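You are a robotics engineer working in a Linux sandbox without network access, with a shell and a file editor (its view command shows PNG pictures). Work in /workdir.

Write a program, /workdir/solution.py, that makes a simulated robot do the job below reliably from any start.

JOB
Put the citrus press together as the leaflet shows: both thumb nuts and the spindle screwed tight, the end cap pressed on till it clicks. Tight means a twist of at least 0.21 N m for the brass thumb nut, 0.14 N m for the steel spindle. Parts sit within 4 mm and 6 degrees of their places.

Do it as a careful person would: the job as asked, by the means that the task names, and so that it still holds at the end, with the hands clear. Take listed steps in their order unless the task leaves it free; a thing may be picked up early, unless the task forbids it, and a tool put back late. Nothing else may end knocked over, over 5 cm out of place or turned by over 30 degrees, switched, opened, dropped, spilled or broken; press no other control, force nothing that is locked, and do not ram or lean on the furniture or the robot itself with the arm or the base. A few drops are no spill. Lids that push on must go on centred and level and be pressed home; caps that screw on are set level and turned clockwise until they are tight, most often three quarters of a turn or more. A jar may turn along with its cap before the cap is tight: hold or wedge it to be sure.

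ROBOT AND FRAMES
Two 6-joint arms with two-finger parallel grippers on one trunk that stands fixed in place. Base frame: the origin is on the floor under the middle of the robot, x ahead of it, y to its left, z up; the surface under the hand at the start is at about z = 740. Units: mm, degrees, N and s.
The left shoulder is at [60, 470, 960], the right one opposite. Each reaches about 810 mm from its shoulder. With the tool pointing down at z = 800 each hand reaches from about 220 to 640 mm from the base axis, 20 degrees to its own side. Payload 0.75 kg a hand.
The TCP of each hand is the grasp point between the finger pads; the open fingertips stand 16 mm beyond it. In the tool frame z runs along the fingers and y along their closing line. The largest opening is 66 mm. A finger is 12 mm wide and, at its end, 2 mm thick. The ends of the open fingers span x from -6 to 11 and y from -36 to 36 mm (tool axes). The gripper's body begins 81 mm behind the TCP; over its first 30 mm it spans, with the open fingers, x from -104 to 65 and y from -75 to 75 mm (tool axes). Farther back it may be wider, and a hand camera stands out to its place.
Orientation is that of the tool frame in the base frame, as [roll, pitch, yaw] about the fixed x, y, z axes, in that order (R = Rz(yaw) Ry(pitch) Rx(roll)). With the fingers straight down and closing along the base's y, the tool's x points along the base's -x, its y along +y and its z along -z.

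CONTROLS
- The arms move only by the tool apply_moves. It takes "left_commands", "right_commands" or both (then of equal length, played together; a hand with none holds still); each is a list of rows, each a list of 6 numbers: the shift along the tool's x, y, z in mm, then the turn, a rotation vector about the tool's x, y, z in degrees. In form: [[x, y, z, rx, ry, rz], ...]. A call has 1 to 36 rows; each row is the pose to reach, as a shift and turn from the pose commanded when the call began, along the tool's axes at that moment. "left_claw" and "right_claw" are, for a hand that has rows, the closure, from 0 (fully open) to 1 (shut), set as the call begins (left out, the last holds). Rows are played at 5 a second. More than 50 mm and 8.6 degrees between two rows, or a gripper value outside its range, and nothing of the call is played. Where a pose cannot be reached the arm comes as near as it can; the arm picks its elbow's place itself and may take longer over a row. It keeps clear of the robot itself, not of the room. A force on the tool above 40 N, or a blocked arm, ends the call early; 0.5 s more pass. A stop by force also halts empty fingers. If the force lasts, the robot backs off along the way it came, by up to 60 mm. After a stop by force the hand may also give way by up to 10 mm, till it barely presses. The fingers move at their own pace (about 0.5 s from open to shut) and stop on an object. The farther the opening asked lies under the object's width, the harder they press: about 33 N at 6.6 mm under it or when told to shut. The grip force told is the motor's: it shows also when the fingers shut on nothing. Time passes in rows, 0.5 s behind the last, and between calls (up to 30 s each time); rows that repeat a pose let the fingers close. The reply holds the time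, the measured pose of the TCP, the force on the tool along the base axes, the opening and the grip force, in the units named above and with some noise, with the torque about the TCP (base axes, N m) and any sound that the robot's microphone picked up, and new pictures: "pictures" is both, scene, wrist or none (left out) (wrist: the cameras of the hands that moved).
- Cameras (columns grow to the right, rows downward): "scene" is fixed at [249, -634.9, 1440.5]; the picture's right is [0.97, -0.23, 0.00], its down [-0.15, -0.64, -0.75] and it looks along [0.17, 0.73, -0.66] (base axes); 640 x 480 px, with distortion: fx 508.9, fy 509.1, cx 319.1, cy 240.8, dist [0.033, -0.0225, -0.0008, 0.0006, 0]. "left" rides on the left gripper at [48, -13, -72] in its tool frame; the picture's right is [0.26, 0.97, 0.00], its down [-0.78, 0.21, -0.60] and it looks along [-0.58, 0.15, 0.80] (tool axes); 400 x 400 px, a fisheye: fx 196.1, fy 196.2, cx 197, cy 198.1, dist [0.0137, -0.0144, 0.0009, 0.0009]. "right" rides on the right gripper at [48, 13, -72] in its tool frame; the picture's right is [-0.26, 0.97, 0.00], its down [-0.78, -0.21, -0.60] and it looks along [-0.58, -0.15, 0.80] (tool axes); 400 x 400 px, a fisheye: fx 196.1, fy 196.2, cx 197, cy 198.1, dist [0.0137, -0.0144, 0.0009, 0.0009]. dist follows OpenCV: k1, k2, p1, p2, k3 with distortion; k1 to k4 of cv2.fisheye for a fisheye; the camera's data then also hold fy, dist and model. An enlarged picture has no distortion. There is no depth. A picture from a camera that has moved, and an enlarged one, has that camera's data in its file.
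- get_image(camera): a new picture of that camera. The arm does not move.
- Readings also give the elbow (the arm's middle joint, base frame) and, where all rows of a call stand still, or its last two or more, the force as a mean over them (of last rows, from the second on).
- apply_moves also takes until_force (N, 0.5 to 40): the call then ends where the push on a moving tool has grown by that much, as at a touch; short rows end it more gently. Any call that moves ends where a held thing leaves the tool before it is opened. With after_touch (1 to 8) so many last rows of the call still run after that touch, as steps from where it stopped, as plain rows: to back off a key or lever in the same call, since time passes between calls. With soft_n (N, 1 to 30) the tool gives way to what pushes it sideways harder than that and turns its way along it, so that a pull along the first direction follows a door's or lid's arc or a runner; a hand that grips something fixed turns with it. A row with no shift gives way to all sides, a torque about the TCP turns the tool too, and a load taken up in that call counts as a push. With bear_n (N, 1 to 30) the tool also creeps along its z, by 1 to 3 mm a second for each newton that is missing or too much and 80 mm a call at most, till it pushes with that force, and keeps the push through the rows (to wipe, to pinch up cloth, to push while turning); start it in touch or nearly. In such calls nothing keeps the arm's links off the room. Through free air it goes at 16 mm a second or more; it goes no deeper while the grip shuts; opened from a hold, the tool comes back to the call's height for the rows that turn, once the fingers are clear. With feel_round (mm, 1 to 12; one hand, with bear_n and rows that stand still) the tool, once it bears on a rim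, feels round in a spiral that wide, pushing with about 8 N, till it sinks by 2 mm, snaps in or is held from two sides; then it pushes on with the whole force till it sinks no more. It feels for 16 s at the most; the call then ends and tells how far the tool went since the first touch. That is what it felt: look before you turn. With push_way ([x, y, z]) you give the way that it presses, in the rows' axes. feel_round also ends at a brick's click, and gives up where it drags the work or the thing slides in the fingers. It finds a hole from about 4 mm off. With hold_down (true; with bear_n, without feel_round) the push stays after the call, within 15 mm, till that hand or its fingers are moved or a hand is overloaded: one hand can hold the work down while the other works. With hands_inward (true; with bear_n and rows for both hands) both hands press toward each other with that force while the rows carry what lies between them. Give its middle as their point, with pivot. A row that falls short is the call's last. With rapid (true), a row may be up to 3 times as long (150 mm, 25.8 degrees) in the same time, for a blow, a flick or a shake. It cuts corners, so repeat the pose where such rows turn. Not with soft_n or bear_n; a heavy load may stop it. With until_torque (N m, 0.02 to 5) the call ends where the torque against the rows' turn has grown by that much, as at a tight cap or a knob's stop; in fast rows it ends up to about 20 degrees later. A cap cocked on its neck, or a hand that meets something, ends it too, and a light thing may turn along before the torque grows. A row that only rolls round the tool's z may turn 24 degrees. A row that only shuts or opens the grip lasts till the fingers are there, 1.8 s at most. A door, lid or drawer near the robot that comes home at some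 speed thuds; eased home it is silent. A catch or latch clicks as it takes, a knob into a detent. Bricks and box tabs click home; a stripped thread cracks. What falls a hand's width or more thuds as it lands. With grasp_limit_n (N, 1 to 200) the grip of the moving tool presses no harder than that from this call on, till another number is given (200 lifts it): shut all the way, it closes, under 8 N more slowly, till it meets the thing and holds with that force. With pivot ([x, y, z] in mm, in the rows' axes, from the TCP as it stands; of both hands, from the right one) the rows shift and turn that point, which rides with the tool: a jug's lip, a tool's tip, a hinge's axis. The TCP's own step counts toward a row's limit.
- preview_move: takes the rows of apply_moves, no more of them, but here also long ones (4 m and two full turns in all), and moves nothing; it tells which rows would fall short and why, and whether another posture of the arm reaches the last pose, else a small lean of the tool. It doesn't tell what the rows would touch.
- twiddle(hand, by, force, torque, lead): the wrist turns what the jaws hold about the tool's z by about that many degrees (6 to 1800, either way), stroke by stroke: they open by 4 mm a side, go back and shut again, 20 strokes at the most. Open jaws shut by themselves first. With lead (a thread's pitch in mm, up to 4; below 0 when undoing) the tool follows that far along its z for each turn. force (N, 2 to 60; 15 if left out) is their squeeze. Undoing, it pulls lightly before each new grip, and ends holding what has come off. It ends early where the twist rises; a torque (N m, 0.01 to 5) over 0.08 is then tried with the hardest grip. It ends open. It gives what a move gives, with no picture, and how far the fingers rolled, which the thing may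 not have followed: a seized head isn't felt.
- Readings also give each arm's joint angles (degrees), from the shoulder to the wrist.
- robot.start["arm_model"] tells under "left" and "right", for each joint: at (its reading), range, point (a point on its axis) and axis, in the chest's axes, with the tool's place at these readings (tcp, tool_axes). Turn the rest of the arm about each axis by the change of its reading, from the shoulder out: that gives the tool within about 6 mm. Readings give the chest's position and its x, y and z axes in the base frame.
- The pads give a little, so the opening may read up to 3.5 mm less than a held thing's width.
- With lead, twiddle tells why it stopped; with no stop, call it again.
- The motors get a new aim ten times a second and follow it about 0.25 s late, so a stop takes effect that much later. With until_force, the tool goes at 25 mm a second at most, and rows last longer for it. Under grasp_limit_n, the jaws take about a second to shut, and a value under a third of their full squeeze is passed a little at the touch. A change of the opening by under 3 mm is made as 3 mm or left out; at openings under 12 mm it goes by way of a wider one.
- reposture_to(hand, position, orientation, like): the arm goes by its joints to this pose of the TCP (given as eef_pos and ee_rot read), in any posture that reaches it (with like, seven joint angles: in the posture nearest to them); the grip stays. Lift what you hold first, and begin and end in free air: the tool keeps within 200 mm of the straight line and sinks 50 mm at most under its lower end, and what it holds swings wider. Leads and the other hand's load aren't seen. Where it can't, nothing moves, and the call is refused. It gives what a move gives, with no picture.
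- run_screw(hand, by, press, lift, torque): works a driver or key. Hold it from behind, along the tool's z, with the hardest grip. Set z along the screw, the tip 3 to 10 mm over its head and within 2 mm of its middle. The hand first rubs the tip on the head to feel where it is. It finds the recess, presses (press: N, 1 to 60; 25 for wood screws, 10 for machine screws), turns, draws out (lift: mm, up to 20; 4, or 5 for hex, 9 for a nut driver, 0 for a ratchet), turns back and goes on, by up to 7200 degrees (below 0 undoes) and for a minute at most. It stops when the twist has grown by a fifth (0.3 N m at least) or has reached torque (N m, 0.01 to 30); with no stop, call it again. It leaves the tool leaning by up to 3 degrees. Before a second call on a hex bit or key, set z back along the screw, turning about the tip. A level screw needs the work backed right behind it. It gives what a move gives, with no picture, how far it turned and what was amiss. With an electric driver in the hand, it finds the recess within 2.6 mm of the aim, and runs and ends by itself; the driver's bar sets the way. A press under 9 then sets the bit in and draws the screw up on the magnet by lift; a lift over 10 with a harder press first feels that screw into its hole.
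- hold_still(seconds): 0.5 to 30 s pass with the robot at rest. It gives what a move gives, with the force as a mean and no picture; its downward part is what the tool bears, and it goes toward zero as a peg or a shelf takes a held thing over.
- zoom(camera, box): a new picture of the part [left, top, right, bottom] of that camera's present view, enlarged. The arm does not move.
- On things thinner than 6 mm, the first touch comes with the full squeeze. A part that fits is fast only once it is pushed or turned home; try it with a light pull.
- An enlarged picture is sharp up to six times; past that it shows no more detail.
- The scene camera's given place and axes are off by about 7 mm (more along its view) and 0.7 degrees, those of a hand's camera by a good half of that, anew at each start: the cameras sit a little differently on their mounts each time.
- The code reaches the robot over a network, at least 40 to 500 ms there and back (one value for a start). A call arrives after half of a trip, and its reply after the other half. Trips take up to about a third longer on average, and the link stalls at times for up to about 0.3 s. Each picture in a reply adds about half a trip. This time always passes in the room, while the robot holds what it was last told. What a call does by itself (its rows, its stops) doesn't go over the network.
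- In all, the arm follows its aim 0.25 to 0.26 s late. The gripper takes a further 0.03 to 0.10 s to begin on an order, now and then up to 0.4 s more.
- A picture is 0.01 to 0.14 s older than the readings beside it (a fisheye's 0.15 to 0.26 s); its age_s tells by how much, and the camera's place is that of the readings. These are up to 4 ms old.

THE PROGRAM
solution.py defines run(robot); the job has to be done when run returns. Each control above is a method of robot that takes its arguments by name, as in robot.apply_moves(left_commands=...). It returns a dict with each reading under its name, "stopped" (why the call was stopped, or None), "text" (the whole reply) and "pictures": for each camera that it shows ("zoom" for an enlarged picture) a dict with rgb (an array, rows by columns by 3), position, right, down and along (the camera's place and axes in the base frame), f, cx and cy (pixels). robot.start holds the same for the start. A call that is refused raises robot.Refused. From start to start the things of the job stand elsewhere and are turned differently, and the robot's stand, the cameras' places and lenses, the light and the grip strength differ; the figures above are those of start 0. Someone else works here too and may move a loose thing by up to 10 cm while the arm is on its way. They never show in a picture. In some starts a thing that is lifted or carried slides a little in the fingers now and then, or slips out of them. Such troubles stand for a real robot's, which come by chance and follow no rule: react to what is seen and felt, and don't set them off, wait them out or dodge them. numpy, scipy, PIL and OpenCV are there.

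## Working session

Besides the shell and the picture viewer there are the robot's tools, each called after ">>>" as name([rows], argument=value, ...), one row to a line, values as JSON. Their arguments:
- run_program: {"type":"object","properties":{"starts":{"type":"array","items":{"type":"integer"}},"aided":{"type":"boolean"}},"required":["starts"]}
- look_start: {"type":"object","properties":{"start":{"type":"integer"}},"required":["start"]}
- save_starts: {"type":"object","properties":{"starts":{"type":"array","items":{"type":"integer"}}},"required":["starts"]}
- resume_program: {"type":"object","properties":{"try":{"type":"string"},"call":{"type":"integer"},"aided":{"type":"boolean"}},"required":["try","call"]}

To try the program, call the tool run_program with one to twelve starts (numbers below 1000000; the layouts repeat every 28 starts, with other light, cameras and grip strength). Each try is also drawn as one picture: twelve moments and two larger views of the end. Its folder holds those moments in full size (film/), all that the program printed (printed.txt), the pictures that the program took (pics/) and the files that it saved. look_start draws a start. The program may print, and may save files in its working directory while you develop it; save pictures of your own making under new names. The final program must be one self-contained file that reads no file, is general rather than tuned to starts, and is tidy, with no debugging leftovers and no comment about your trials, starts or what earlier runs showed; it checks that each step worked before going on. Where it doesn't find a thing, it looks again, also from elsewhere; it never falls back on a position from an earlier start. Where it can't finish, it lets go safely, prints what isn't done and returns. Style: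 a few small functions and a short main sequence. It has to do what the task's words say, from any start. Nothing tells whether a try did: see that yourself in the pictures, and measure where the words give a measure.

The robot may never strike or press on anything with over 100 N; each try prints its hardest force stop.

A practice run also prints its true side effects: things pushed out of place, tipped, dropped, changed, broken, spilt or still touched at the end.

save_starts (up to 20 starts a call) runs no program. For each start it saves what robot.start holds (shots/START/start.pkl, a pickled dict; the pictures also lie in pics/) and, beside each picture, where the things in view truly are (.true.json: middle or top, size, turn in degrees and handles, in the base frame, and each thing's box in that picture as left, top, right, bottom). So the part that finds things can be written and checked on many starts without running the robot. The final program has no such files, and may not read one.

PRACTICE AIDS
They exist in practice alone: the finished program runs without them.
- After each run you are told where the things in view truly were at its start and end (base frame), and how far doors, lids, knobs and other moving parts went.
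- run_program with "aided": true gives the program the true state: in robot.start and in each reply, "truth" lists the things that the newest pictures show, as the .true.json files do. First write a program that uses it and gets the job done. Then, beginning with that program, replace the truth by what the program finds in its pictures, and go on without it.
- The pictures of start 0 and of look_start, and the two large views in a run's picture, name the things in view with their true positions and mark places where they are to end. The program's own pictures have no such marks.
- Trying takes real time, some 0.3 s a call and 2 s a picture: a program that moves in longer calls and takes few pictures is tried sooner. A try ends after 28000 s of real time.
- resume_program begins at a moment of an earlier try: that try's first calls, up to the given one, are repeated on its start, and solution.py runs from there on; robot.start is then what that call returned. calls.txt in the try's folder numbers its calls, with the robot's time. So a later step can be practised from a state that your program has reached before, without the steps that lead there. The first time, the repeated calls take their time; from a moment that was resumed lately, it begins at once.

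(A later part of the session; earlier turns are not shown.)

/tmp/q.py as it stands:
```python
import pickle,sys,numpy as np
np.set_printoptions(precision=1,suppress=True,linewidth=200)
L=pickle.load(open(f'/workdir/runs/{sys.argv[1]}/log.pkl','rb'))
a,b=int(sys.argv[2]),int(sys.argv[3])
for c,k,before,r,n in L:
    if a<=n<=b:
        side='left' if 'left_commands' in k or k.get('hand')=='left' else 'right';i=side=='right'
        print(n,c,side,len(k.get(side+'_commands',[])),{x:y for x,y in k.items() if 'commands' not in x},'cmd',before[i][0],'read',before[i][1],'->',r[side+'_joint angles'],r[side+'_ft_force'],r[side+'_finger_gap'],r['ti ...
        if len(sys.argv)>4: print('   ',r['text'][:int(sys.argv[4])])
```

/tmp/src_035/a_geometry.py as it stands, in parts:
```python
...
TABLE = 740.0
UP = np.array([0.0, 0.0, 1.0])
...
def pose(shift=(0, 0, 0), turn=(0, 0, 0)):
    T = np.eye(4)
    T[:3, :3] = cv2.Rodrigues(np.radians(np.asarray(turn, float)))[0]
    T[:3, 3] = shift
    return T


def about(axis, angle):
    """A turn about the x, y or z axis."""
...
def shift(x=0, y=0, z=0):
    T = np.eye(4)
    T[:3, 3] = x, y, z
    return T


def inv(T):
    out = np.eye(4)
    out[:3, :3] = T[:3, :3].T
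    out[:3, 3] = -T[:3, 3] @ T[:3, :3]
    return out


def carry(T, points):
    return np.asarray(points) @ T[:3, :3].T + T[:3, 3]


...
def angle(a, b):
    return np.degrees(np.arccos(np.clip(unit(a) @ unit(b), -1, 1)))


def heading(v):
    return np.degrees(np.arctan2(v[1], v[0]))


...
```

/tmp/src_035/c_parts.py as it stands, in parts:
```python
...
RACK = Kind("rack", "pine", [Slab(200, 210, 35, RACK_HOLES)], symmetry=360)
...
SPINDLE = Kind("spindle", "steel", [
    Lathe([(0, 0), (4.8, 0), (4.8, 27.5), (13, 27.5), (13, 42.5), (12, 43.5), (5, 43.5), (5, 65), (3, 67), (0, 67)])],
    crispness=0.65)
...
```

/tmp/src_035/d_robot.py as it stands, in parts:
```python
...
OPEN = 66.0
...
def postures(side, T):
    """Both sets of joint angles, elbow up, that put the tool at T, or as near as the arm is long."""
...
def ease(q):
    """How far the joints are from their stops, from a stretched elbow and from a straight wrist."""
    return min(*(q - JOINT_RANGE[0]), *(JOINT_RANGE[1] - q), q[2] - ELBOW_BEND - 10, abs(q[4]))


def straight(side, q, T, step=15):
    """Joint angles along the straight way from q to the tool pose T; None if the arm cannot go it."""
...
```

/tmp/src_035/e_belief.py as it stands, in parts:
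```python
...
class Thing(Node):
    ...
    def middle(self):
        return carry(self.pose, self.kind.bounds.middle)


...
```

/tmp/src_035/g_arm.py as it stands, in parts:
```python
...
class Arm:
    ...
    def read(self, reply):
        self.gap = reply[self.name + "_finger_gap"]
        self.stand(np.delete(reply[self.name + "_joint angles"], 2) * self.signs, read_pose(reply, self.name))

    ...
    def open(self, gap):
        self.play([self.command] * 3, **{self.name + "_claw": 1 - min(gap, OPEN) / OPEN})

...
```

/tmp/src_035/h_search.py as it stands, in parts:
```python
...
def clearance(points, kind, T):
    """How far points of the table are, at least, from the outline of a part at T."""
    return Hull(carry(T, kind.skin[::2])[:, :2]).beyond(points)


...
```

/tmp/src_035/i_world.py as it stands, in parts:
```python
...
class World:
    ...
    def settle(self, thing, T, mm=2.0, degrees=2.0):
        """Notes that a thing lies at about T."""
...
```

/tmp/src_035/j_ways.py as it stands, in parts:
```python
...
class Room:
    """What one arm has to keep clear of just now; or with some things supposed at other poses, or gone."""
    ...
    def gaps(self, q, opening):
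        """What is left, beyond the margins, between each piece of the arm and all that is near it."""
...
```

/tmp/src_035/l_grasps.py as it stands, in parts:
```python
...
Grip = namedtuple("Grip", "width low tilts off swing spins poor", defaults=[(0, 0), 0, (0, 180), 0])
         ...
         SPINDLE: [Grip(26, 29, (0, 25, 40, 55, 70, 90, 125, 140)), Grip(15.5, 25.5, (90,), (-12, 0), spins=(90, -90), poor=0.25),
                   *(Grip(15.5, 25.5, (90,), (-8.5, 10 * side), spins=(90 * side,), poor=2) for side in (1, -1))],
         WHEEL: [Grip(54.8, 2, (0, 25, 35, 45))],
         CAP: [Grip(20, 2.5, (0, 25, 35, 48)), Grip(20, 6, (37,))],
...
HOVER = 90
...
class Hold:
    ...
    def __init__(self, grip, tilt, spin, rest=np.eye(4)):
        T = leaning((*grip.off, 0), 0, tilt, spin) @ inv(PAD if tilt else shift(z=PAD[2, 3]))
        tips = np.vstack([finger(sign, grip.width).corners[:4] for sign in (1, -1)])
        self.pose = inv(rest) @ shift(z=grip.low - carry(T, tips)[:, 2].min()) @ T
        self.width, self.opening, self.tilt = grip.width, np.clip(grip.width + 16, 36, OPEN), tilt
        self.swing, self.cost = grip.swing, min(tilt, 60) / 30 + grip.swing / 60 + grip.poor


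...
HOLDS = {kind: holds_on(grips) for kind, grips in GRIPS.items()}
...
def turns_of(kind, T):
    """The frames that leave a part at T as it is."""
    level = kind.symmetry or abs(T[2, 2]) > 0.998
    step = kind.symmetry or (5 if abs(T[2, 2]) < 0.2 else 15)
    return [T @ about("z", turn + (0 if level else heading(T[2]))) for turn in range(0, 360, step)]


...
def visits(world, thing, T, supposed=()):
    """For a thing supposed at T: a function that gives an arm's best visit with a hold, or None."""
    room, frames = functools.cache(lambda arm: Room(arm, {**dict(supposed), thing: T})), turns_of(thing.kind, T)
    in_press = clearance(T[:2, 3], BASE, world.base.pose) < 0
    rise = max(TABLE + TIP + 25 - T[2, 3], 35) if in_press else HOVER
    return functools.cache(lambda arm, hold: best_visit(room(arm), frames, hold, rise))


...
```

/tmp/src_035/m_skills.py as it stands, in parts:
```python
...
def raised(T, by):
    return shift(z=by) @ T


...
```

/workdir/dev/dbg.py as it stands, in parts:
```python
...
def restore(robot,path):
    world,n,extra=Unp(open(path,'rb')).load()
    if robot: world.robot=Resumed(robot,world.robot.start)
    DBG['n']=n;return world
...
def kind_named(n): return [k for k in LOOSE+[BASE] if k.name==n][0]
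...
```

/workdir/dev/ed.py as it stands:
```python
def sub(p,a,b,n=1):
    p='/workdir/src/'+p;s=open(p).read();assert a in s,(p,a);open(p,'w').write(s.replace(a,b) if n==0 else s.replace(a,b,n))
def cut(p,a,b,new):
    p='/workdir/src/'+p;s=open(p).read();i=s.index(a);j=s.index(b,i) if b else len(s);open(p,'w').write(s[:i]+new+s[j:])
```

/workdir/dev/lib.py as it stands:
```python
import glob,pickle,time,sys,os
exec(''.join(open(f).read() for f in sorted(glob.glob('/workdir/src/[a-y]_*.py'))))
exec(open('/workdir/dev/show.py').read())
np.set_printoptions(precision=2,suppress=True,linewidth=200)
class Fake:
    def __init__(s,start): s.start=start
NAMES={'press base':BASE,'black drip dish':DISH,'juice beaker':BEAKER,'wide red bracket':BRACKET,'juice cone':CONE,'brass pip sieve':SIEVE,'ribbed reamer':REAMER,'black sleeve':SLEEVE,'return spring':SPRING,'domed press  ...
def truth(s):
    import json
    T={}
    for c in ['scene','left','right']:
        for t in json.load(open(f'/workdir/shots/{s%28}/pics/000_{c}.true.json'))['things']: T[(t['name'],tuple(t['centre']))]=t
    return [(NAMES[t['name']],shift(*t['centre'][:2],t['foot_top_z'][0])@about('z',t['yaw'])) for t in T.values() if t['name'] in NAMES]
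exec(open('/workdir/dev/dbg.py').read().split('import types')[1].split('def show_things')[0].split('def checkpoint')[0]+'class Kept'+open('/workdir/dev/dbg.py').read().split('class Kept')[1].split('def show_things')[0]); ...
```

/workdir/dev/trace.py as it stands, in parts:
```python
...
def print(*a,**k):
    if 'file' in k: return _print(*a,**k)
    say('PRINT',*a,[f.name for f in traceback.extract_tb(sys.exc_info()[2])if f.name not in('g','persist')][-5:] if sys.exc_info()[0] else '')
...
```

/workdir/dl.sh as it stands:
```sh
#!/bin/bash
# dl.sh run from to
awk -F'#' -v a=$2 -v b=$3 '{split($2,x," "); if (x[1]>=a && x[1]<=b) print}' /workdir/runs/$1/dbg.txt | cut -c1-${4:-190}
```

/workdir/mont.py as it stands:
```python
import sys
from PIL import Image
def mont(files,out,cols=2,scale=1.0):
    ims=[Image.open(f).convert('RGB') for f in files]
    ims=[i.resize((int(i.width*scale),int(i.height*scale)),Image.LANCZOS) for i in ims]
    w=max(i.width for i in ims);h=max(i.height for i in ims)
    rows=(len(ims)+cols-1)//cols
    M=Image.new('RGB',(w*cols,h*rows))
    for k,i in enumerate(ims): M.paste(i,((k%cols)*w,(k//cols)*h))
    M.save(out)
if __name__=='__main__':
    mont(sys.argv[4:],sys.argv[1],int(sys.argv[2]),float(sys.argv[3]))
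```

```bash
cd /workdir; python3 sm.py 036 | cut -c1-900
```

```text
== 036_start14 sieve:l0 
  163.4 #124 Trouble: the pip sieve is not where it was [bring_base_near, set_down, pick, approach, confirm]
   sieve:l0 towed [425 148] -17 towed [395 143] -8 dish:l45 ~ ~ ~ ~ 
  555.0 #356 Trouble: the drip dish does not go in [put_in, pass_gate]
   dish:l45 ~ ~ OK beake:l60 ~ OK sleev:r55 OK sleev:r62 OK brack:l10 OK cone:l0 OK sieve:l0 OK reame:r45 OK sprin:l35 OK sprin:r55 OK plate:l0 OK bridg:l0 ~ OK nut:l0 OK n31 n39 OK nut:r48 ~ OK n25 n32 OK 
  2163.3 #1397 Trouble: the spindle cannot be got to its place [screw_on, put_in, fetch, next_move]
   
  2264.6 #1492 Trouble: the spindle cannot be got to its place [screw_on, put_in, fetch, next_move]
   
  2365.9 #1585 Trouble: the spindle cannot be got to its place [screw_on, put_in, fetch, next_move]
   spind:r90 spind:l70 OK n25 n27 OK handw:l25 (STOP#1877) 
  2845.3 #1877 Trouble: stopped in row 5 (left hand): the held thing left the tool; the commanded pose is now the measured one [go, go, follow, follow, play]
   handw:l25 OK cap:r48 OK (snap#2065) OK 
  3106.8 #2072 The press is put together. 
   | 3106.8 s, real 4094 s cpu 588 s 269 MB
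== 036_start20 brack:l10 nut:l0 towed [479 93] 85 towed [475 195] 90 dish:l45 OK beake:l60 OK sleev:r62 OK sleev:r35 sleev:l62 ~ OK brack:l10 OK cone:l45 OK sieve:l45 OK reame:r25 reame:l0 OK sprin:l35 OK sprin:r35 sprin:l35 OK plate:l0 OK bridg:l0 (STOP#840) 
  1242.6 #840 Trouble: stopped in row 1 (left hand): the held thing left the tool; the commanded pose is now the measured one [go, go, follow, follow, play]
   bridg:l0 OK nut:l25 OK n34 OK nut:l0 OK n29 n34 OK spind:r90 spind:l70 OK n29 OK handw:l25 OK cap:r37 cap:l0 OK (snap#1510) OK 
  2362.1 #1516 The press is put together. 
   | 2362.1 s, real 3032 s cpu 279 s 276 MB
== 036_start21 plate:l0 brack:l0 towed [496  85] -48 bridg:l0 cap:l0 nut:l0 towed [413 116] -27 towed [373 125] -19 dish:l45 OK beake:l60 OK sleev:r62 OK sleev:r55 OK brack:l10 OK cone:r45 OK sieve:r45 OK reame:r45 OK sprin:r55 OK sprin:r55 ~ OK plate:l0 OK bridg:l0 OK nut:l0 OK n30 n32 OK nut:l25 OK n28 n28 n32 OK spind:r125 spind:l70 OK n32 OK handw:l25 OK cap:l0 OK (snap#1439) OK 
  2095.4 #1446 The press is put together. 
   | 2095.4 s, real 2896 s cpu 262 s 253 MB
== 036_start24 sprin:l35 cone:r0 nut:l0 (STOP#180) 
  256.4 #180 Trouble: stopped in row 4 (left hand): the held thing left the tool; the commanded pose is now the measured one [go, go, follow, follow, play]
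   nut:l25 handw:l25 (STOP#328) towed [447  -0] 25 towed [400  40] -9 towed [377 86] 17 dish:l45 ~ ~ ~ ~ 
  673.9 #452 Trouble: the drip dish does not go in [put_in, pass_gate]
   dish:l45 OK beake:l60 OK sleev:r55 OK sleev:l55 (seated true ) OK brack:l10 ~ OK cone:r60 OK sieve:r45 OK reame:r45 OK sprin:l35 OK sprin:r55 OK plate:l0 OK bridg:l0 OK nut:l25 ~ OK n31 n32 OK nut:l25 OK n28 n31 OK spind:r70 ~ ~ OK n27 OK handw:l25 OK cap:l37 OK (snap#1616) OK 
  2660.7 #1623 The press is put together. 
   | 2660.7 s, real 3250 s cpu 253 s 259 MB
== 036_start25 bridg:l0 sprin:l35 cap:l0 towed [431 11] -125 towed [380  43] -159 towed [358 74] -138 dish:l45 OK beake:l50 OK sleev:r62 ~ OK sleev:r55 ~ OK brack:l10 ~ OK bridg:l0 cone:r35 cone:l0 OK sieve:r35 sieve:l0 OK reame:r0 reame:l35 OK sprin:l35 OK sprin:r35 OK plate:l0 ~ ~ ~ ~ 
  1539.5 #986 Trouble: the press plate does not go in [put_in, pass_gate]
   plate:l0 ~ OK bridg:l0 ~ ~ OK nut:l0 OK n34 OK nut:r38 OK n34 OK spind:r125 spind:r70 OK n37 OK handw:r35 (seated false) (seated false) 
  2658.0 #1687 Trouble: the handwheel does not sit in its place [put_in, release, inspect]
   OK cap:l0 OK (snap#1836) OK 
  2854.2 #1843 The press is put together. 
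   | 2854.2 s, real 3571 s cpu 332 s 267 MB
== 036_start26 sieve:r0 towed [465 11] -8 plate:l0 brack:l0 handw:l0 towed [373 36] 13 towed [359 68] 33 dish:l45 OK beake:l50 OK sleev:r62 OK sleev:r55 OK brack:l10 ~ OK cone:r60 OK sieve:r45 OK reame:r45 OK sprin:r35 OK sprin:r55 ~ ~ OK plate:l0 OK bridg:l0 ~ OK nut:r25 OK n28 n24 n24 OK nut:r48 OK n24 n23 n24 n28 OK spind:r55 OK n25 n26 OK handw:l0 OK cap:l0 OK (snap#1563) OK 
  2392.2 #1570 The press is put together. 
   | 2392.2 s, real 3303 s cpu 261 s 270 MB
== 036_start27 plate:l0 brack:l0 nut:l0 towed [484 81] -90 towed [445 164] -73 towed [428 169] -81 dish:l45 OK beake:l60 ~ OK sleev:l62 OK sleev:r55 OK brack:l10 OK cone:l45 OK sieve:r0 sieve:l45 OK reame:r0 reame:l35 OK sprin:l35 OK sprin:r55 OK plate:l25 OK bridg:l25 OK nut:l0 OK n33 OK nut:l0 OK n26 n33 OK spind:r90 spind:l55 OK n31 OK handw:l0 OK cap:l37 OK (snap#1363) OK 
  2228.7 #1370 The press is put together. 
   | 2228.7 s, real 2863 s cpu 253 s 257 MB
== 036_start28 handw:l0 towed [409 70] 54 nut:l0 towed [377  84] 32 dish:l45 OK beake:l60 OK sleev:r55 OK sleev:l55 ~ OK brack:l10 OK cone:l60 OK sieve:l45 
  1019.1 #534 Trouble: the left arm cannot go there in a straight line [release, let_go, lift_out, go, go]
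   OK reame:r0 reame:l0 OK sprin:r35 OK sprin:l35 OK plate:l0 OK bridg:l0 OK nut:l0 OK n33 OK nut:l38 OK n32 n26 OK 
  2179.7 #1179 Trouble: the spindle cannot be got to its place [screw_on, put_in, fetch, next_move]
   
  2301.2 #1268 Trouble: the spindle cannot be got to its place [screw_on, put_in, fetch, next_move]
   
  2426.1 #1363 Trouble: the spindle cannot be got to its place [screw_on, put_in, fetch, next_move]
   spind:r90 
  2578.6 #1466 Trouble: the right arm fell short [go, follow, follow, play, act]
   spind:r90 
  2737.1 #1575 Trouble: the right arm fell short [go, follow, follow, play, act]
   spind:r90 
  2893.8 #1684 Trouble: the right arm fell short [go, follow, follow, play, act]
   spind:r90 
  3047.5 #1790 Trouble: the right arm fell short [go, follow, follow, play, act]
   
  3070.6 #1800 Given up (too many tries). Not done: spindle, handwheel, end cap [run]
   | 3070.6 s, real 3749 s cpu 599 s 252 MB
== 036_start29 nut:l0 handw:l0 towed [410 119] -111 dish:l45 OK beake:l60 OK sleev:l62 ~ OK sleev:r62 OK brack:l10 ~ OK cone:l0 OK sieve:l45 OK reame:r0 reame:l0 OK sprin:r35 sprin:l35 OK sprin:r35 OK plate:l0 ~ ~ ~ ~ 
  1102.4 #824 Trouble: the press plate does not go in [put_in, pass_gate]
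   plate:l0 (STOP#937) 
  1217.1 #937 Trouble: stopped in row 3 (left hand): the held thing left the tool; the commanded pose is now the measured one [go, go, follow, follow, play]
   plate:l25 OK bridg:l0 ~ OK nut:l0 OK n28 n25 n23 OK nut:l25 OK n24 n23 n26 n24 OK spind:l90 spind:l70 OK n26 OK handw:l0 OK cap:l37 OK (snap#1758) OK 
  2410.1 #1765 The press is put together. 
   | 2410.1 s, real 3227 s cpu 267 s 269 MB
== 036_start30 beake:l35 brack:l0 beake:l0 cone:l0 plate:l0 plate:l0 
  359.6 #265 Trouble: the press plate is not where it was [bring_base_near, set_down, pick, approach, confirm]
   plate:l0 cap:l0 towed [493 44] 43 towed [463 97] 79 towed [427 156] 101 dish:l45 OK beake:l60 OK sleev:r55 OK sleev:r35 sleev:l62 OK brack:l10 ~ ~ ~ OK cone:l0 OK sieve:l45 OK reame:r0 reame:l45 OK sprin:r55 OK sprin:r35 sprin:l35 OK plate:l0 ~ OK bridg:l0 ~ OK nut:l0 OK n26 n27 n28 OK nut:l25 OK n30 n23 OK spind:r70 OK n27 OK handw:l45 OK cap:l0 OK (snap#1722) OK 
  2616.4 #1729 The press is put together. 
   | 2616.4 s, real 3318 s cpu 281 s 269 MB
== 036_start32 plate:l0 brack:l0 beake:l25 sprin:l35 nut:l0 (STOP#268) towed [548 -19] -29 towed [517 66] -64 towed [471 149] -64 towed [440 200] -71 dish:l45 OK beake:l60 OK sleev:r35 sleev:l55 OK sleev:r62 OK brack:l10 OK cone:l60 
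  949.5 #611 Trouble: no free way for the left arm [put_in, fetch, pick, approach, travel]
   cone:l45 OK sieve:l45 
  1100.2 #741 Trouble: no free way for the left arm [put_in, fetch, pick, approach, travel]
   sieve:l45 
  1187.8 #828 Trouble: no free way for the left arm [put_in, fetch, pick, approach, travel]
   sieve:l45 
  1276.0 #920 Trouble: no free way for the left arm [put_in, fetch, pick, approach, travel]
   sieve:l45 
  1364.0 #1010 Trouble: no free way for the left arm [put_in, fetch, pick, approach, travel]
   sieve:l45 
  1474.1 #1112 Trouble: no free way for the left arm [put_in, fetch, travel]
   sieve:l45 OK reame:l45 OK sprin:l35 OK sprin:r55 ~ OK plate:l0 ~ OK bridg:l0 OK nut:l0 OK n33 OK nut:l25 ~ OK n32 n35 OK spind:r70 ~ OK n26 OK handw:l0 OK cap:l37 OK (snap#1984) OK 
  2925.9 #1991 The press is put together. 
   | 2925.9 s, real 3503 s cpu 288 s 264 MB
== 036_start33 plate:l0 brack:l0 nut:l0 towed [450 47] -79 towed [409 121] -100 dish:l45 OK beake:r35 beake:l60 OK sleev:r0 sleev:l55 ~ OK sleev:r62 OK brack:l10 ~ OK cone:r25 cone:l60 OK sieve:l45 OK reame:r0 reame:l35 OK sprin:l55 OK sprin:r35 OK plate:l0 
  1145.0 #831 Trouble: the press plate is not where it was [put_in, fetch, pick, approach, confirm]
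   plate:l35 OK bridg:l0 ~ OK nut:l0 OK n34 OK nut:l48 ~ OK n34 OK spind:r55 OK n28 OK handw:l0 OK cap:l0 OK (snap#1527) OK 
  2188.9 #1534 The press is put together. 
   | 2188.9 s, real 2829 s cpu 236 s 272 MB
```

```bash
cd /workdir; ./dl.sh 036_start28 1363 1470 260 | grep -v " cal " | head -40; grep MISSING runs/036_start28/dbg.txt | tail -2 | cut -c1-700; grep MISSING runs/036_start28/dbg.txt | head -1 | cut -c1-700; ls runs/036_start28/v14[5-9]*; python3 mont.py /tmp/m.png 3 1.0 $(ls runs/036_start28/v14[5-6]*| head -3)
```

```text
2426.1 #1363 PRINT Trouble: the spindle cannot be got to its place ['screw_on', 'put_in', 'fetch', 'next_move']
2438.0 #1366     follow l 31 to [  5. -20. 117. -39.  82.  91.] dq [ 0.2  0.  -0.4  0.1  0.2  0.1]
2448.8 #1370     follow r 31 to [ 28. -14. 111.  35.  61. -64.] dq [ 0.1 -0.   0.3 -0.1  0.2  0.1]
2489.5 #1410     follow l 17 to [  5. -20. 117. -39.  82.  91.] dq [-0.  -0.   0.1  0.4  0.2 -0.1]
2494.7 #1412     follow r 15 to [52. 17. 61. -3. 97. 32.] dq [ 0.1 -0.2  0.3  0.1 -0.   0.1]
2527.2 #1448     follow r 18 to [ 28. -14. 111.  35.  61. -64.] dq [ 0.1 -0.1 -0.3 -0.4  0.   0.5]
2528.3 #1449 base(377,86,0) sleev(426,116,20) bridg(377,86,207) brack(376,86,105) handw(481,435,-0) rack(499,-171,-0) reame(376,87,124) dish(377,85,14) cap(303,221,-0) sleev(327,55,20) cone(377,86,93) nut(327,55,221) plate(376,85,168) sieve(376,86,115) nut(426
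2538.0 #1451     follow l 31 to [ 20. -14. 130. -69.  91. -62.] dq [-0.1  0.2  0.2  0.3 -0.1 -0.1]
2547.3 #1454     follow r 31 to [ 17. -15. 131.  84.  60.  69.] dq [ 0.2 -0.  -0.  -0.3 -0.3  0.1]
2548.4 #1455 PICK spindle right [ 628. -114.] -> [270. -56. 753.] tilt 90 cost 9.2
2569.7 #1459     follow r 49 to [  41.   66.   24.  -30.   72. -118.] dq [ 0.   0.6 -1.1  0.5  0.8 -0.3]
2572.3 #1462   look r r48 rack 0.92 n112 s1.0; spindle 0.55 n301 s2.9
2575.0 #1463     go r by [  0.7   0.1 -69.3] err [ 0.1 -1.4 -0.3] 0.22 F [1. 1. 2.] 
2575.0 #1464   look r r48 rack 0.51 n117 s0.4; spindle 0.54 n234 s2.4
2577.4 #1465     go r by [ -0.2   0.9 -17.4] err [-0.3 -3.   4.9] 0.57 F [3. 2. 1.] 
2578.6 #1466 PRINT Trouble: the right arm fell short ['go', 'follow', 'follow', 'play', 'act']
2588.3 #1469     follow l 31 to [  5. -20. 117. -39.  82.  91.] dq [ 0.2 -0.2  0.1 -0.1  0.2  0.2]
2840.2 #1664 base(376,86,0) sleev(426,116,20) bridg(377,86,207) brack(376,86,105) handw(481,434,-0) rack(500,-171,-0) reame(376,87,124) dish(377,85,14) cap(303,220,-0) sleev(327,56,20) cone(377,86,93) nut(327,55,221) plate(376,85,168) sieve(376,86,115) nut(426,116,221) sprin(327,54,113) beake(377,85,18) sprin(426,116,113) spind(628,-114,13,T90) MISSING []
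2996.2 #1772 base(376,85,0) sleev(426,116,20) bridg(377,86,207) brack(376,86,105) handw(481,435,0) rack(500,-171,-0) reame(376,87,124) dish(377,84,14) cap(303,221,-0) sleev(327,55,20) cone(377,86,93) nut(327,55,221) plate(376,85,168) sieve(376,86,115) nut(426,116,221) sprin(327,54,113) beake(377,84,18) sprin(426,116,113) spind(627,-114,13,T90) MISSING []
 149.8 #117 base(469,54,-0) sleev(601,43,-0) bridg(308,378,-0) brack(466,259,-0) handw(341,36,-0) rack(500,-171,-0) reame(300,-260,0) dish(660,386,-0) cap(304,220,-0) sleev(280,-199,0) cone(586,131,0) nut(370,172,-0) plate(381,336,0) sieve(339,-98,0) nut(616,106,0) sprin(322,-163,0) beake(640,292,-0) sprin(310,-34,0) spind(627,-113,13,T90) MISSING []
runs/036_start28/v1462.jpg
runs/036_start28/v1464.jpg
runs/036_start28/v1477.jpg
runs/036_start28/v1478.jpg
runs/036_start28/v1481.jpg
runs/036_start28/v1492.jpg
```

View /workdir/runs/036_start28/film/11_3071s.png

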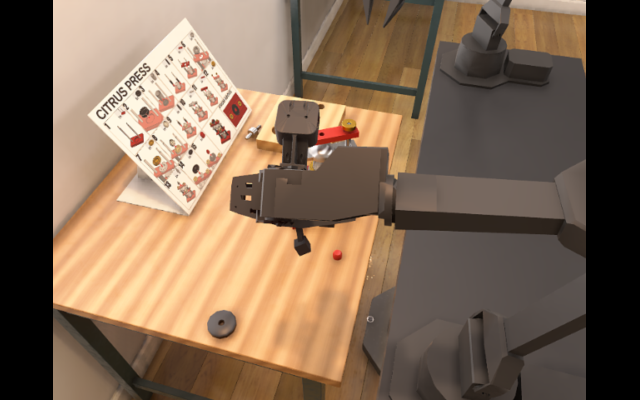

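```bash
cd /workdir; python3 mont.py /tmp/m.png 2 1.2 runs/036_start28/v1462.jpg runs/036_start28/v1464.jpg; python3 /tmp/q.py 036_start28 1465 1466 900; cat dev/s3.py | head -60; python3 - <<'E'
exec(open('dev/lib.py').read())
for r in sorted(glob.glob('runs/03[2-6]_*/ck_survey.pkl')):
    w=restore(None,r)
    rk=[t for t in w.things if t.kind is RACK]; sp=[t for t in w.things if t.kind is SPINDLE]
    if rk and sp:
        s=sp[0]; print(r.split('/')[1],'spindle',s.middle.round(),'axis',round(heading(s.pose[:3,2])),round(angle(s.pose[:3,2],UP)),'in rack',carry(inv(rk[0].pose),s.middle).round(),'rack',rk[0].middle.round()[:2],round(heading(rk[0].pose[:3,0])), 'gap',clearance(carry(s.pose,SPINDLE.skin)[:,:2],RACK,rk[0].pose).min().round())
E
```

```text
1465 apply_moves right 4 {} cmd [  41.6   70.3   27.8  -34.4   62.4 -112.8] read [  41.7   70.6   28.7  -34.8   62.3 -112.3] -> [41.6, 70.7, 0.0, 31.0, -35.4, 60.1, -110.6] [3.2, 1.5, 0.9] 36.6 2577.4
    time_s: 2577.4
left_eef_pos: [326.7, 369.2, 1056.1]
left_ee_rot: [-179.9, -67.8, -81.9]
left_ft_force: [-1.2, -0.1, -0.2]
left_ft_torque: [0.01, -0.02, 0.0]
left_finger_gap: 45.9
left_grasp_force: 0.0
left_joint angles: [-18.9, -13.9, 0.0, 130.4, 65.5, 89.2, 61.4]
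left_elbow: [46.9, 465.0, 1266.1]
right_eef_pos: [624.2, -103.3, 783.6]
right_ee_rot: [-179.4, -37.4, -14.9]
right_ft_force: [3.2, 1.5, 0.9]
right_ft_torque: [-0.02, 0.07, -0.08]
right_finger_gap: 36.6
right_grasp_force: 0.0
right_joint angles: [41.6, 70.7, 0.0, 31.0, -35.4, 60.1, -110.6]
right_elbow: [286.1, -269.2, 1002.9]
right hand out of reach, approached as far as the arm can: row 3 (row 3: joint 2 at its end (1 is at the shoulder); short by 7.0 mm and 0.0 degrees)
right joints allow a turn about the tool's z of: [280.0, -60.0]
chest position: [-0.0, 0.0, 959.8]
chest axes: [[1.0, 0.0, 0.0], [0.0, 1.0, 0.0], [0.0, 0.0, 1.
1466 apply_moves right 2 {} cmd [  41.4   67.4   33.2  -35.5   59.3 -109.7] read [  41.6   70.7   31.   -35.3   60.1 -110.7] -> [41.6, 70.7, 0.0, 32.1, -35.8, 59.0, -110.8] [1.9, 2.8, 2.3] 36.3 2578.6
    time_s: 2578.6
left_eef_pos: [327.0, 369.1, 1056.0]
left_ee_rot: [-179.9, -67.8, -81.9]
left_ft_force: [-0.7, -0.2, -0.5]
left_ft_torque: [0.03, 0.01, 0.0]
left_finger_gap: 45.9
left_grasp_force: 0.1
left_joint angles: [-18.9, -13.9, 0.0, 130.4, 65.5, 89.2, 61.4]
left_elbow: [46.9, 465.0, 1266.1]
right_eef_pos: [623.3, -103.2, 777.5]
right_ee_rot: [-180.0, -37.5, -13.7]
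right_ft_force: [1.9, 2.8, 2.3]
right_ft_torque: [-0.14, 0.11, 0.0]
right_finger_gap: 36.3
right_grasp_force: 0.1
right_joint angles: [41.6, 70.7, 0.0, 32.1, -35.8, 59.0, -110.8]
right_elbow: [286.1, -269.2, 1002.9]
right hand out of reach, approached as far as the arm can: row 1 (row 1: joint 2 at its end (1 is at the shoulder); short by 17.0 mm and 1.0 degrees)
right joints allow a turn about the tool's z of: [280.0, -60.0]
chest position: [-0.1, 0.0, 959.8]
chest axes: [[1.0, 0.0, 0.0001], [0.0, 1.0, 0.0], [-0.0001, 0.
# offline: plans the tow and all moves on the surveyed layouts
exec(open('/workdir/dev/s1.py').read().split("if __name__")[0])
def surveyed(s):
    f=f'/tmp/w{s}.pkl'
    if not os.path.exists(f):
        w,views=load(s);search(w,views,WHOLE_TABLE);pickle.dump((w,0,0),open(f,'wb'))
    w=Unp(open(f,'rb')).load()[0];w.failed=[];return w
def set_down(move):
    print('   aside',move.thing.kind.name,move.arm.name[0],move.thing.middle[:2].round(),move.place.frame[:2,3],'%.1f'%move.cost,move.hold.tilt);move.arm.world.settle(move.thing,move.place.frame)
def tow(p):
    T=p.trail[min(len(p.trail)-1,10)];print('   tow',p.arm.name,p.x,round(heading(p.way)),len(p.trail),p.hold.tilt,'->',T[:2,3].round(),round(heading(T[:2,0])));p.world.settle(p.world.base,T)
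def plan_all(w):
    t0=time.time();out=[]
    try:
        bring_base_near(w);print('   %.0f s'%(time.time()-t0))
        for task,p,*th in STEPS:
            goal=frame_at(w,p,p.seat+p.slide)
            for _ in range(6):
                m,final=next_move(w,[t for t in w.loose() if t.kind is p.kind],goal)
                out.append('%s%s:%s%d(%.1f)'%('' if final else '>',m.thing.kind.name.split()[-1][:4],m.arm.name[0],m.hold.tilt,m.cost))
                if final: break
                w.settle(m.thing,m.place.frame)
            else: raise Trouble('loop '+p.kind.name)
            w.settle(m.thing,frame_at(w,p,p.seat));w.belief.attach(m.thing,w.base,spread(1,1))
            if task is not put_in and not visits(w,m.thing,frame_at(w,p,p.seat+5))(w.arms[0],UPRIGHT[p.kind]): out.append('NOT-OVER')
            if th: m.thing.local=shift(p.x,0,th[0].end)
    except Trouble as e: print('TROUBLE',e)
    print(' '.join(out),'%.0f s'%(time.time()-t0),flush=True)
if __name__=='__main__':
  for s in map(int,sys.argv[1:]):
    w=surveyed(s);print('==',s,w.base.middle.round(),[k.name for k in missing(w)]);plan_all(w)
032_start11 spindle [ 552. -422.  781.] axis 121 1 in rack [-23. -87.  41.] rack [ 573. -334.] 1 gap -30.0
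032_start12 spindle [569. -58. 753.] axis 2 90 in rack [123. 182.  13.] rack [ 453. -245.] 2 gap 64.0
032_start17 spindle [ 311. -205.  753.] axis -9 90 in rack [-191.  -29.   13.] rack [ 502. -177.] 0 gap 58.0
032_start19 spindle [ 357. -368.  753.] axis 57 90 in rack [-150.  -80.   13.] rack [ 507. -289.] 0 gap 28.0
032_start6 spindle [ 374. -166.  753.] axis 93 90 in rack [-135.    0.   13.] rack [ 508. -166.] 0 gap 22.0
032_start7 spindle [ 710. -336.  753.] axis -89 90 in rack [209. -58.  13.] rack [ 502. -275.] -1 gap 96.0
032_start8 spindle [ 321. -296.  753.] axis -118 90 in rack [-188.  -27.   13.] rack [ 509. -270.] 0 gap 68.0
033_start13 spindle [ 288. -306.  773.] axis 58 0 in rack [-215.  -34.   34.] rack [ 503. -271.] 0 gap 102.0
033_start14 spindle [626. -50. 753.] axis -77 90 in rack [117. 109.  13.] rack [ 511. -161.] 1 gap 4.0
033_start16 spindle [ 642. -381.  753.] axis -130 90 in rack [ 133. -115.   13.] rack [ 509. -267.] 0 gap 17.0
033_start20 spindle [ 513. -406.  753.] axis 7 90 in rack [  14. -131.   13.] rack [ 501. -275.] -1 gap 12.0
033_start22 spindle [574.  -2. 753.] axis 138 90 in rack [ 62. 164.  13.] rack [ 513. -166.] 0 gap 33.0
033_start23 spindle [ 463. -470.  753.] axis 141 90 in rack [ -88. -146.   13.] rack [ 552. -325.] 0 gap 17.0
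035_start12 spindle [569. -58. 753.] axis 1 90 in rack [123. 182.  13.] rack [ 453. -245.] 2 gap 64.0
035_start13 spindle [ 289. -306.  774.] axis 171 0 in rack [-215.  -33.   34.] rack [ 504. -272.] 0 gap 103.0
035_start14 spindle [626. -52. 753.] axis -77 90 in rack [117. 109.  13.] rack [ 511. -162.] 1 gap 4.0
035_start16 spindle [ 642. -381.  753.] axis -130 90 in rack [ 133. -115.   13.] rack [ 509. -267.] 0 gap 19.0
035_start6 spindle [ 374. -165.  753.] axis 92 90 in rack [-136.    0.   13.] rack [ 509. -164.] 0 gap 23.0
035_start7 spindle [ 711. -336.  753.] axis -89 90 in rack [210. -58.  13.] rack [ 502. -276.] -1 gap 97.0
035_start8 spindle [ 321. -296.  753.] axis -118 90 in rack [-188.  -27.   13.] rack [ 510. -271.] 0 gap 69.0
036_start14 spindle [626. -49. 753.] axis -77 90 in rack [117. 109.  13.] rack [ 511. -161.] 1 gap 4.0
036_start20 spindle [ 512. -407.  753.] axis 7 90 in rack [  14. -131.   13.] rack [ 500. -275.] -1 gap 12.0
036_start21 spindle [ 611. -120.  753.] axis 32 90 in rack [ 98. 164.  13.] rack [ 503. -277.] -4 gap 36.0
036_start24 spindle [ 528. -353.  753.] axis -36 90 in rack [  19. -129.   13.] rack [ 510. -224.] -1 gap 1.0
036_start25 spindle [ 664. -150.  753.] axis 58 90 in rack [157. 117.  13.] rack [ 508. -268.] 0 gap 35.0
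036_start26 spindle [ 699. -372.  753.] axis 168 90 in rack [ 191. -115.   13.] rack [ 509. -256.] 0 gap 57.0
036_start27 spindle [ 720. -329.  753.] axis 66 90 in rack [217. -56.  13.] rack [ 503. -271.] 0 gap 99.0
036_start28 spindle [ 627. -113.  753.] axis 75 90 in rack [128.  57.  13.] rack [ 500. -171.] 0 gap 14.0
036_start29 spindle [595.  29. 753.] axis -169 90 in rack [ 90. 200.  13.] rack [ 505. -170.] 0 gap 81.0
036_start30 spindle [356. -98. 753.] axis -85 90 in rack [-151.  174.   13.] rack [ 506. -272.] 0 gap 56.0
036_start32 spindle [ 340. -342.  753.] axis 6 90 in rack [-163.  -70.   13.] rack [ 503. -272.] 0 gap 29.0
036_start33 spindle [ 290. -360.  773.] axis 117 0 in rack [-211.  -89.   33.] rack [ 502. -272.] 0 gap 98.0
```

View /tmp/m.png

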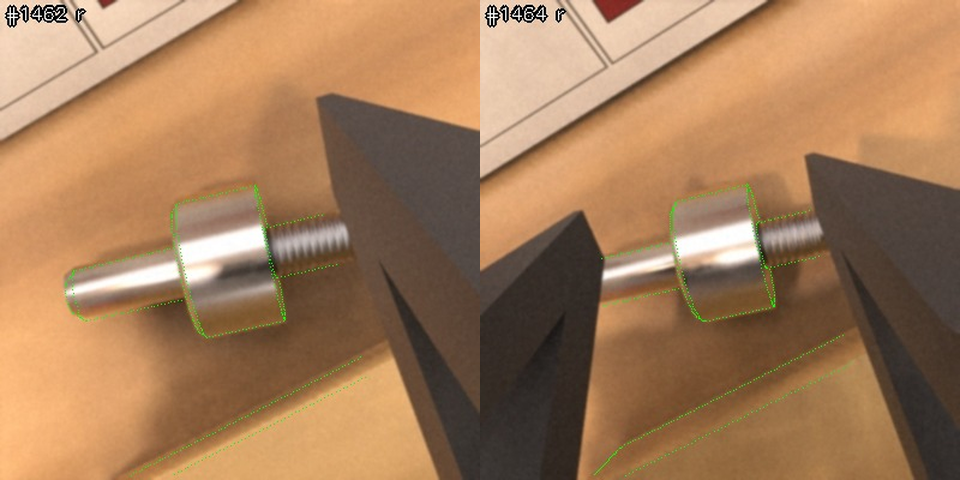

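```bash
cd /workdir; cat > dev/z2.py <<'E'
exec(open('/workdir/dev/lib.py').read())
w=restore(None,'runs/036_start28/ck_nut+.pkl')
rack=[t for t in w.things if t.kind is RACK][0]
kind=kind_named(sys.argv[1]);N=int(sys.argv[2])
sp=[t for t in w.things if t.kind is SPINDLE][0];sp.kind=kind
rng=np.random.default_rng(1);cases=[]
rest=[T for T in kind.rests if abs(T[2,2])<.1][0] if kind is SPINDLE else np.eye(4)
while len(cases)<N:
    R=shift(rng.normal(507,6),rng.choice([-165,-170,-225,-270,-275]),TABLE)
    T=shift(rng.uniform(560,720),rng.uniform(-420,0),TABLE)@about('z',rng.uniform(0,360))@rest
    g=clearance(carry(T,kind.skin)[:,:2],RACK,R).min()
    if 1<g<30: cases.append((R,T,g))
res=[]
for R,T,g in cases:
    w.settle(rack,R);w.settle(sp,T)
    for lee in range(4):
        w.leeway=lee;here=visits(w,sp,sp.pose)
        ok=[(h.cost+v.cost,h) for h in HOLDS[kind] if (v:=here(w.arms[1],h))] or [(h.cost+v.cost,h) for h in HOLDS[kind] if (v:=here(w.arms[0],h))]
        if ok: break
    else: lee=9
    res.append(lee)
    if lee: print(lee,carry(inv(R),sp.middle)[:2].round(),R[:2,3].round(),round(heading(T[:3,2])),round(g),ok and [(round(c,1),h.width,h.tilt) for c,h in sorted(ok,key=first)[:2]],flush=True)
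print(np.bincount(res))
E
time python3 dev/z2.py spindle 60
```

```text
9 [158. 105.] [ 509. -170.] -22 26 []
1 [146.   5.] [ 518. -170.] 12 13 [(np.float64(6.5), 26, 125)]
3 [ 97. 133.] [ 509. -225.] 7 14 [(np.float64(10.7), 26, 125)]
9 [110. 142.] [ 502. -165.] -12 22 []
2 [145.  16.] [ 509. -225.] 14 11 [(np.float64(6.9), 26, 125), (np.float64(7.5), 26, 125)]
1 [120.  -6.] [ 512. -170.] -67 2 [(np.float64(8.0), 15.5, 90)]
9 [128.  34.] [ 507. -165.] 122 8 []
9 [136.  82.] [ 511. -225.] 41 7 []
2 [ 60. 149.] [ 507. -170.] 75 11 [(np.float64(8.5), 26, 125), (np.float64(8.5), 26, 125)]
9 [114. 115.] [ 508. -275.] 8 1 []
1 [ 71. 125.] [ 502. -275.] -157 4 [(np.float64(8.0), 15.5, 90)]
9 [148. 128.] [ 502. -170.] -27 28 []
1 [145.  79.] [ 508. -275.] 7 12 [(np.float64(6.1), 26, 125)]
3 [142.  67.] [ 499. -225.] 53 18 [(np.float64(9.4), 26, 125), (np.float64(10.5), 26, 125)]
1 [127.  -1.] [ 517. -170.] -60 6 [(np.float64(9.0), 15.5, 90)]
3 [120. 134.] [ 516. -225.] -13 17 [(np.float64(10.2), 26, 140)]
[44  5  2  3  0  0  0  0  0  6]
real	0m43.077s
user	0m42.399s
sys	0m0.104s
```

```bash
cd /workdir; python3 - <<'E'
exec(open('dev/ed.py').read())
sub('l_grasps.py','''for side in (1, -1))],
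''','''for side in (1, -1)),
                   Grip(10, 49, (40, 55, 70, 90), poor=2), Grip(9.6, 8, (90, 110, 125, 140), poor=2)],
''')
sub('l_grasps.py','''np.clip(grip.width + 16, 36, OPEN), tilt''','''np.clip(grip.width + 16, 36, OPEN) if grip.width > 12 or grip.width < 9.5 else 22, tilt''')
E
time python3 dev/z2.py spindle 60
```

```text
9 [158. 105.] [ 509. -170.] -22 26 []
1 [146.   5.] [ 518. -170.] 12 13 [(np.float64(6.5), 26, 125)]
2 [145.  16.] [ 509. -225.] 14 11 [(np.float64(6.9), 26, 125), (np.float64(7.5), 26, 125)]
1 [120.  -6.] [ 512. -170.] -67 2 [(np.float64(8.0), 15.5, 90), (np.float64(8.8), 10, 70)]
1 [128.  34.] [ 507. -165.] 122 8 [(np.float64(9.7), 9.6, 110), (np.float64(9.8), 9.6, 110)]
9 [136.  82.] [ 511. -225.] 41 7 []
9 [114. 115.] [ 508. -275.] 8 1 []
1 [ 71. 125.] [ 502. -275.] -157 4 [(np.float64(8.0), 15.5, 90)]
9 [148. 128.] [ 502. -170.] -27 28 []
1 [145.  79.] [ 508. -275.] 7 12 [(np.float64(6.1), 26, 125)]
1 [142.  67.] [ 499. -225.] 53 18 [(np.float64(8.7), 9.6, 110)]
1 [127.  -1.] [ 517. -170.] -60 6 [(np.float64(9.0), 15.5, 90), (np.float64(9.5), 10, 70)]
[48  7  1  0  0  0  0  0  0  4]
real	1m13.208s
user	1m12.217s
sys	0m0.074s
```

```bash
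cd /workdir; cat > dev/z3.py <<'E'
exec(open('/workdir/dev/z2.py').read().split('res=[]')[0])
for R,T,g in cases:
    w.settle(rack,R);w.settle(sp,T)
    if tuple(carry(inv(R),sp.middle)[:2].round()) not in((158,105),(136,82),(114,115),(148,128)): continue
    print('==',sp.middle.round(),round(heading(T[:3,2])))
    arm=w.arms[1];room=Room(arm,{sp:sp.pose});out=[];error=arm.joints-arm.command
    bare=Room(arm,{t:None for t in w.things})
    for h in HOLDS[SPINDLE]:
        for f in turns_of(SPINDLE,sp.pose):
            X=f@h.pose
            if X[2,2]>-.3: continue
            for q in postures(-1,X):
                e=ease(q-error)
                if e>0.3:
                    gp=room.gaps(q,h.opening).min();up=straight(-1,q,raised(X,HOVER),25)
                    out.append((round(gp,1),round(bare.gaps(q,h.opening).min(),1),round(e,1),up and round(min(map(ease,up)),1),h.width,h.tilt,round(angle(X[:3,2],-UP)),round(heading(X[:3,2])),round(X[2,1],2)))
    for o in sorted(out,key=first,reverse=True)[:5]: print(*o)
E
python3 dev/z3.py spindle 60
```

```text
== [667. -65. 753.] -22
-9.0 -0.7 2.3 4.7 9.6 110 40 36 -0.57
-9.4 -1.8 1.2 3.6 9.6 110 40 36 0.57
-9.8 -1.3 4.6 7.0 9.6 110 44 38 -0.64
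-9.8 -1.3 0.3 0.4 9.6 110 44 38 -0.64
-9.9 -2.5 0.6 3.1 9.6 125 45 13 0.5
== [ 647. -143.  753.] 41
-4.6 -4.6 5.2 7.4 26 125 40 67 0.34
-4.6 -4.6 5.2 7.4 26 125 40 67 0.34
-4.6 3.4 4.3 6.2 9.6 110 22 67 -0.17
-4.6 3.4 4.3 6.2 9.6 110 22 67 -0.17
-4.7 2.1 1.4 3.2 9.6 110 22 67 0.17
== [ 621. -160.  753.] 8
-4.1 -2.4 9.9 12.2 26 125 40 -19 0.34
-4.1 -2.4 9.9 12.2 26 125 40 -19 0.34
-4.6 1.5 4.5 6.5 9.6 110 28 -36 0.34
-4.6 1.5 4.5 6.5 9.6 110 28 -36 0.34
-4.8 -4.0 7.5 9.8 26 125 42 -24 0.42
== [651. -42. 753.] -27
-6.6 -0.7 1.1 3.5 9.6 110 40 30 -0.57
-6.6 -0.7 1.1 3.5 9.6 110 40 30 -0.57
-7.0 -1.8 0.4 2.7 9.6 110 40 30 0.57
-7.0 -1.8 0.4 2.7 9.6 110 40 30 0.57
-9.2 -1.3 3.9 6.3 9.6 110 44 33 -0.64
```

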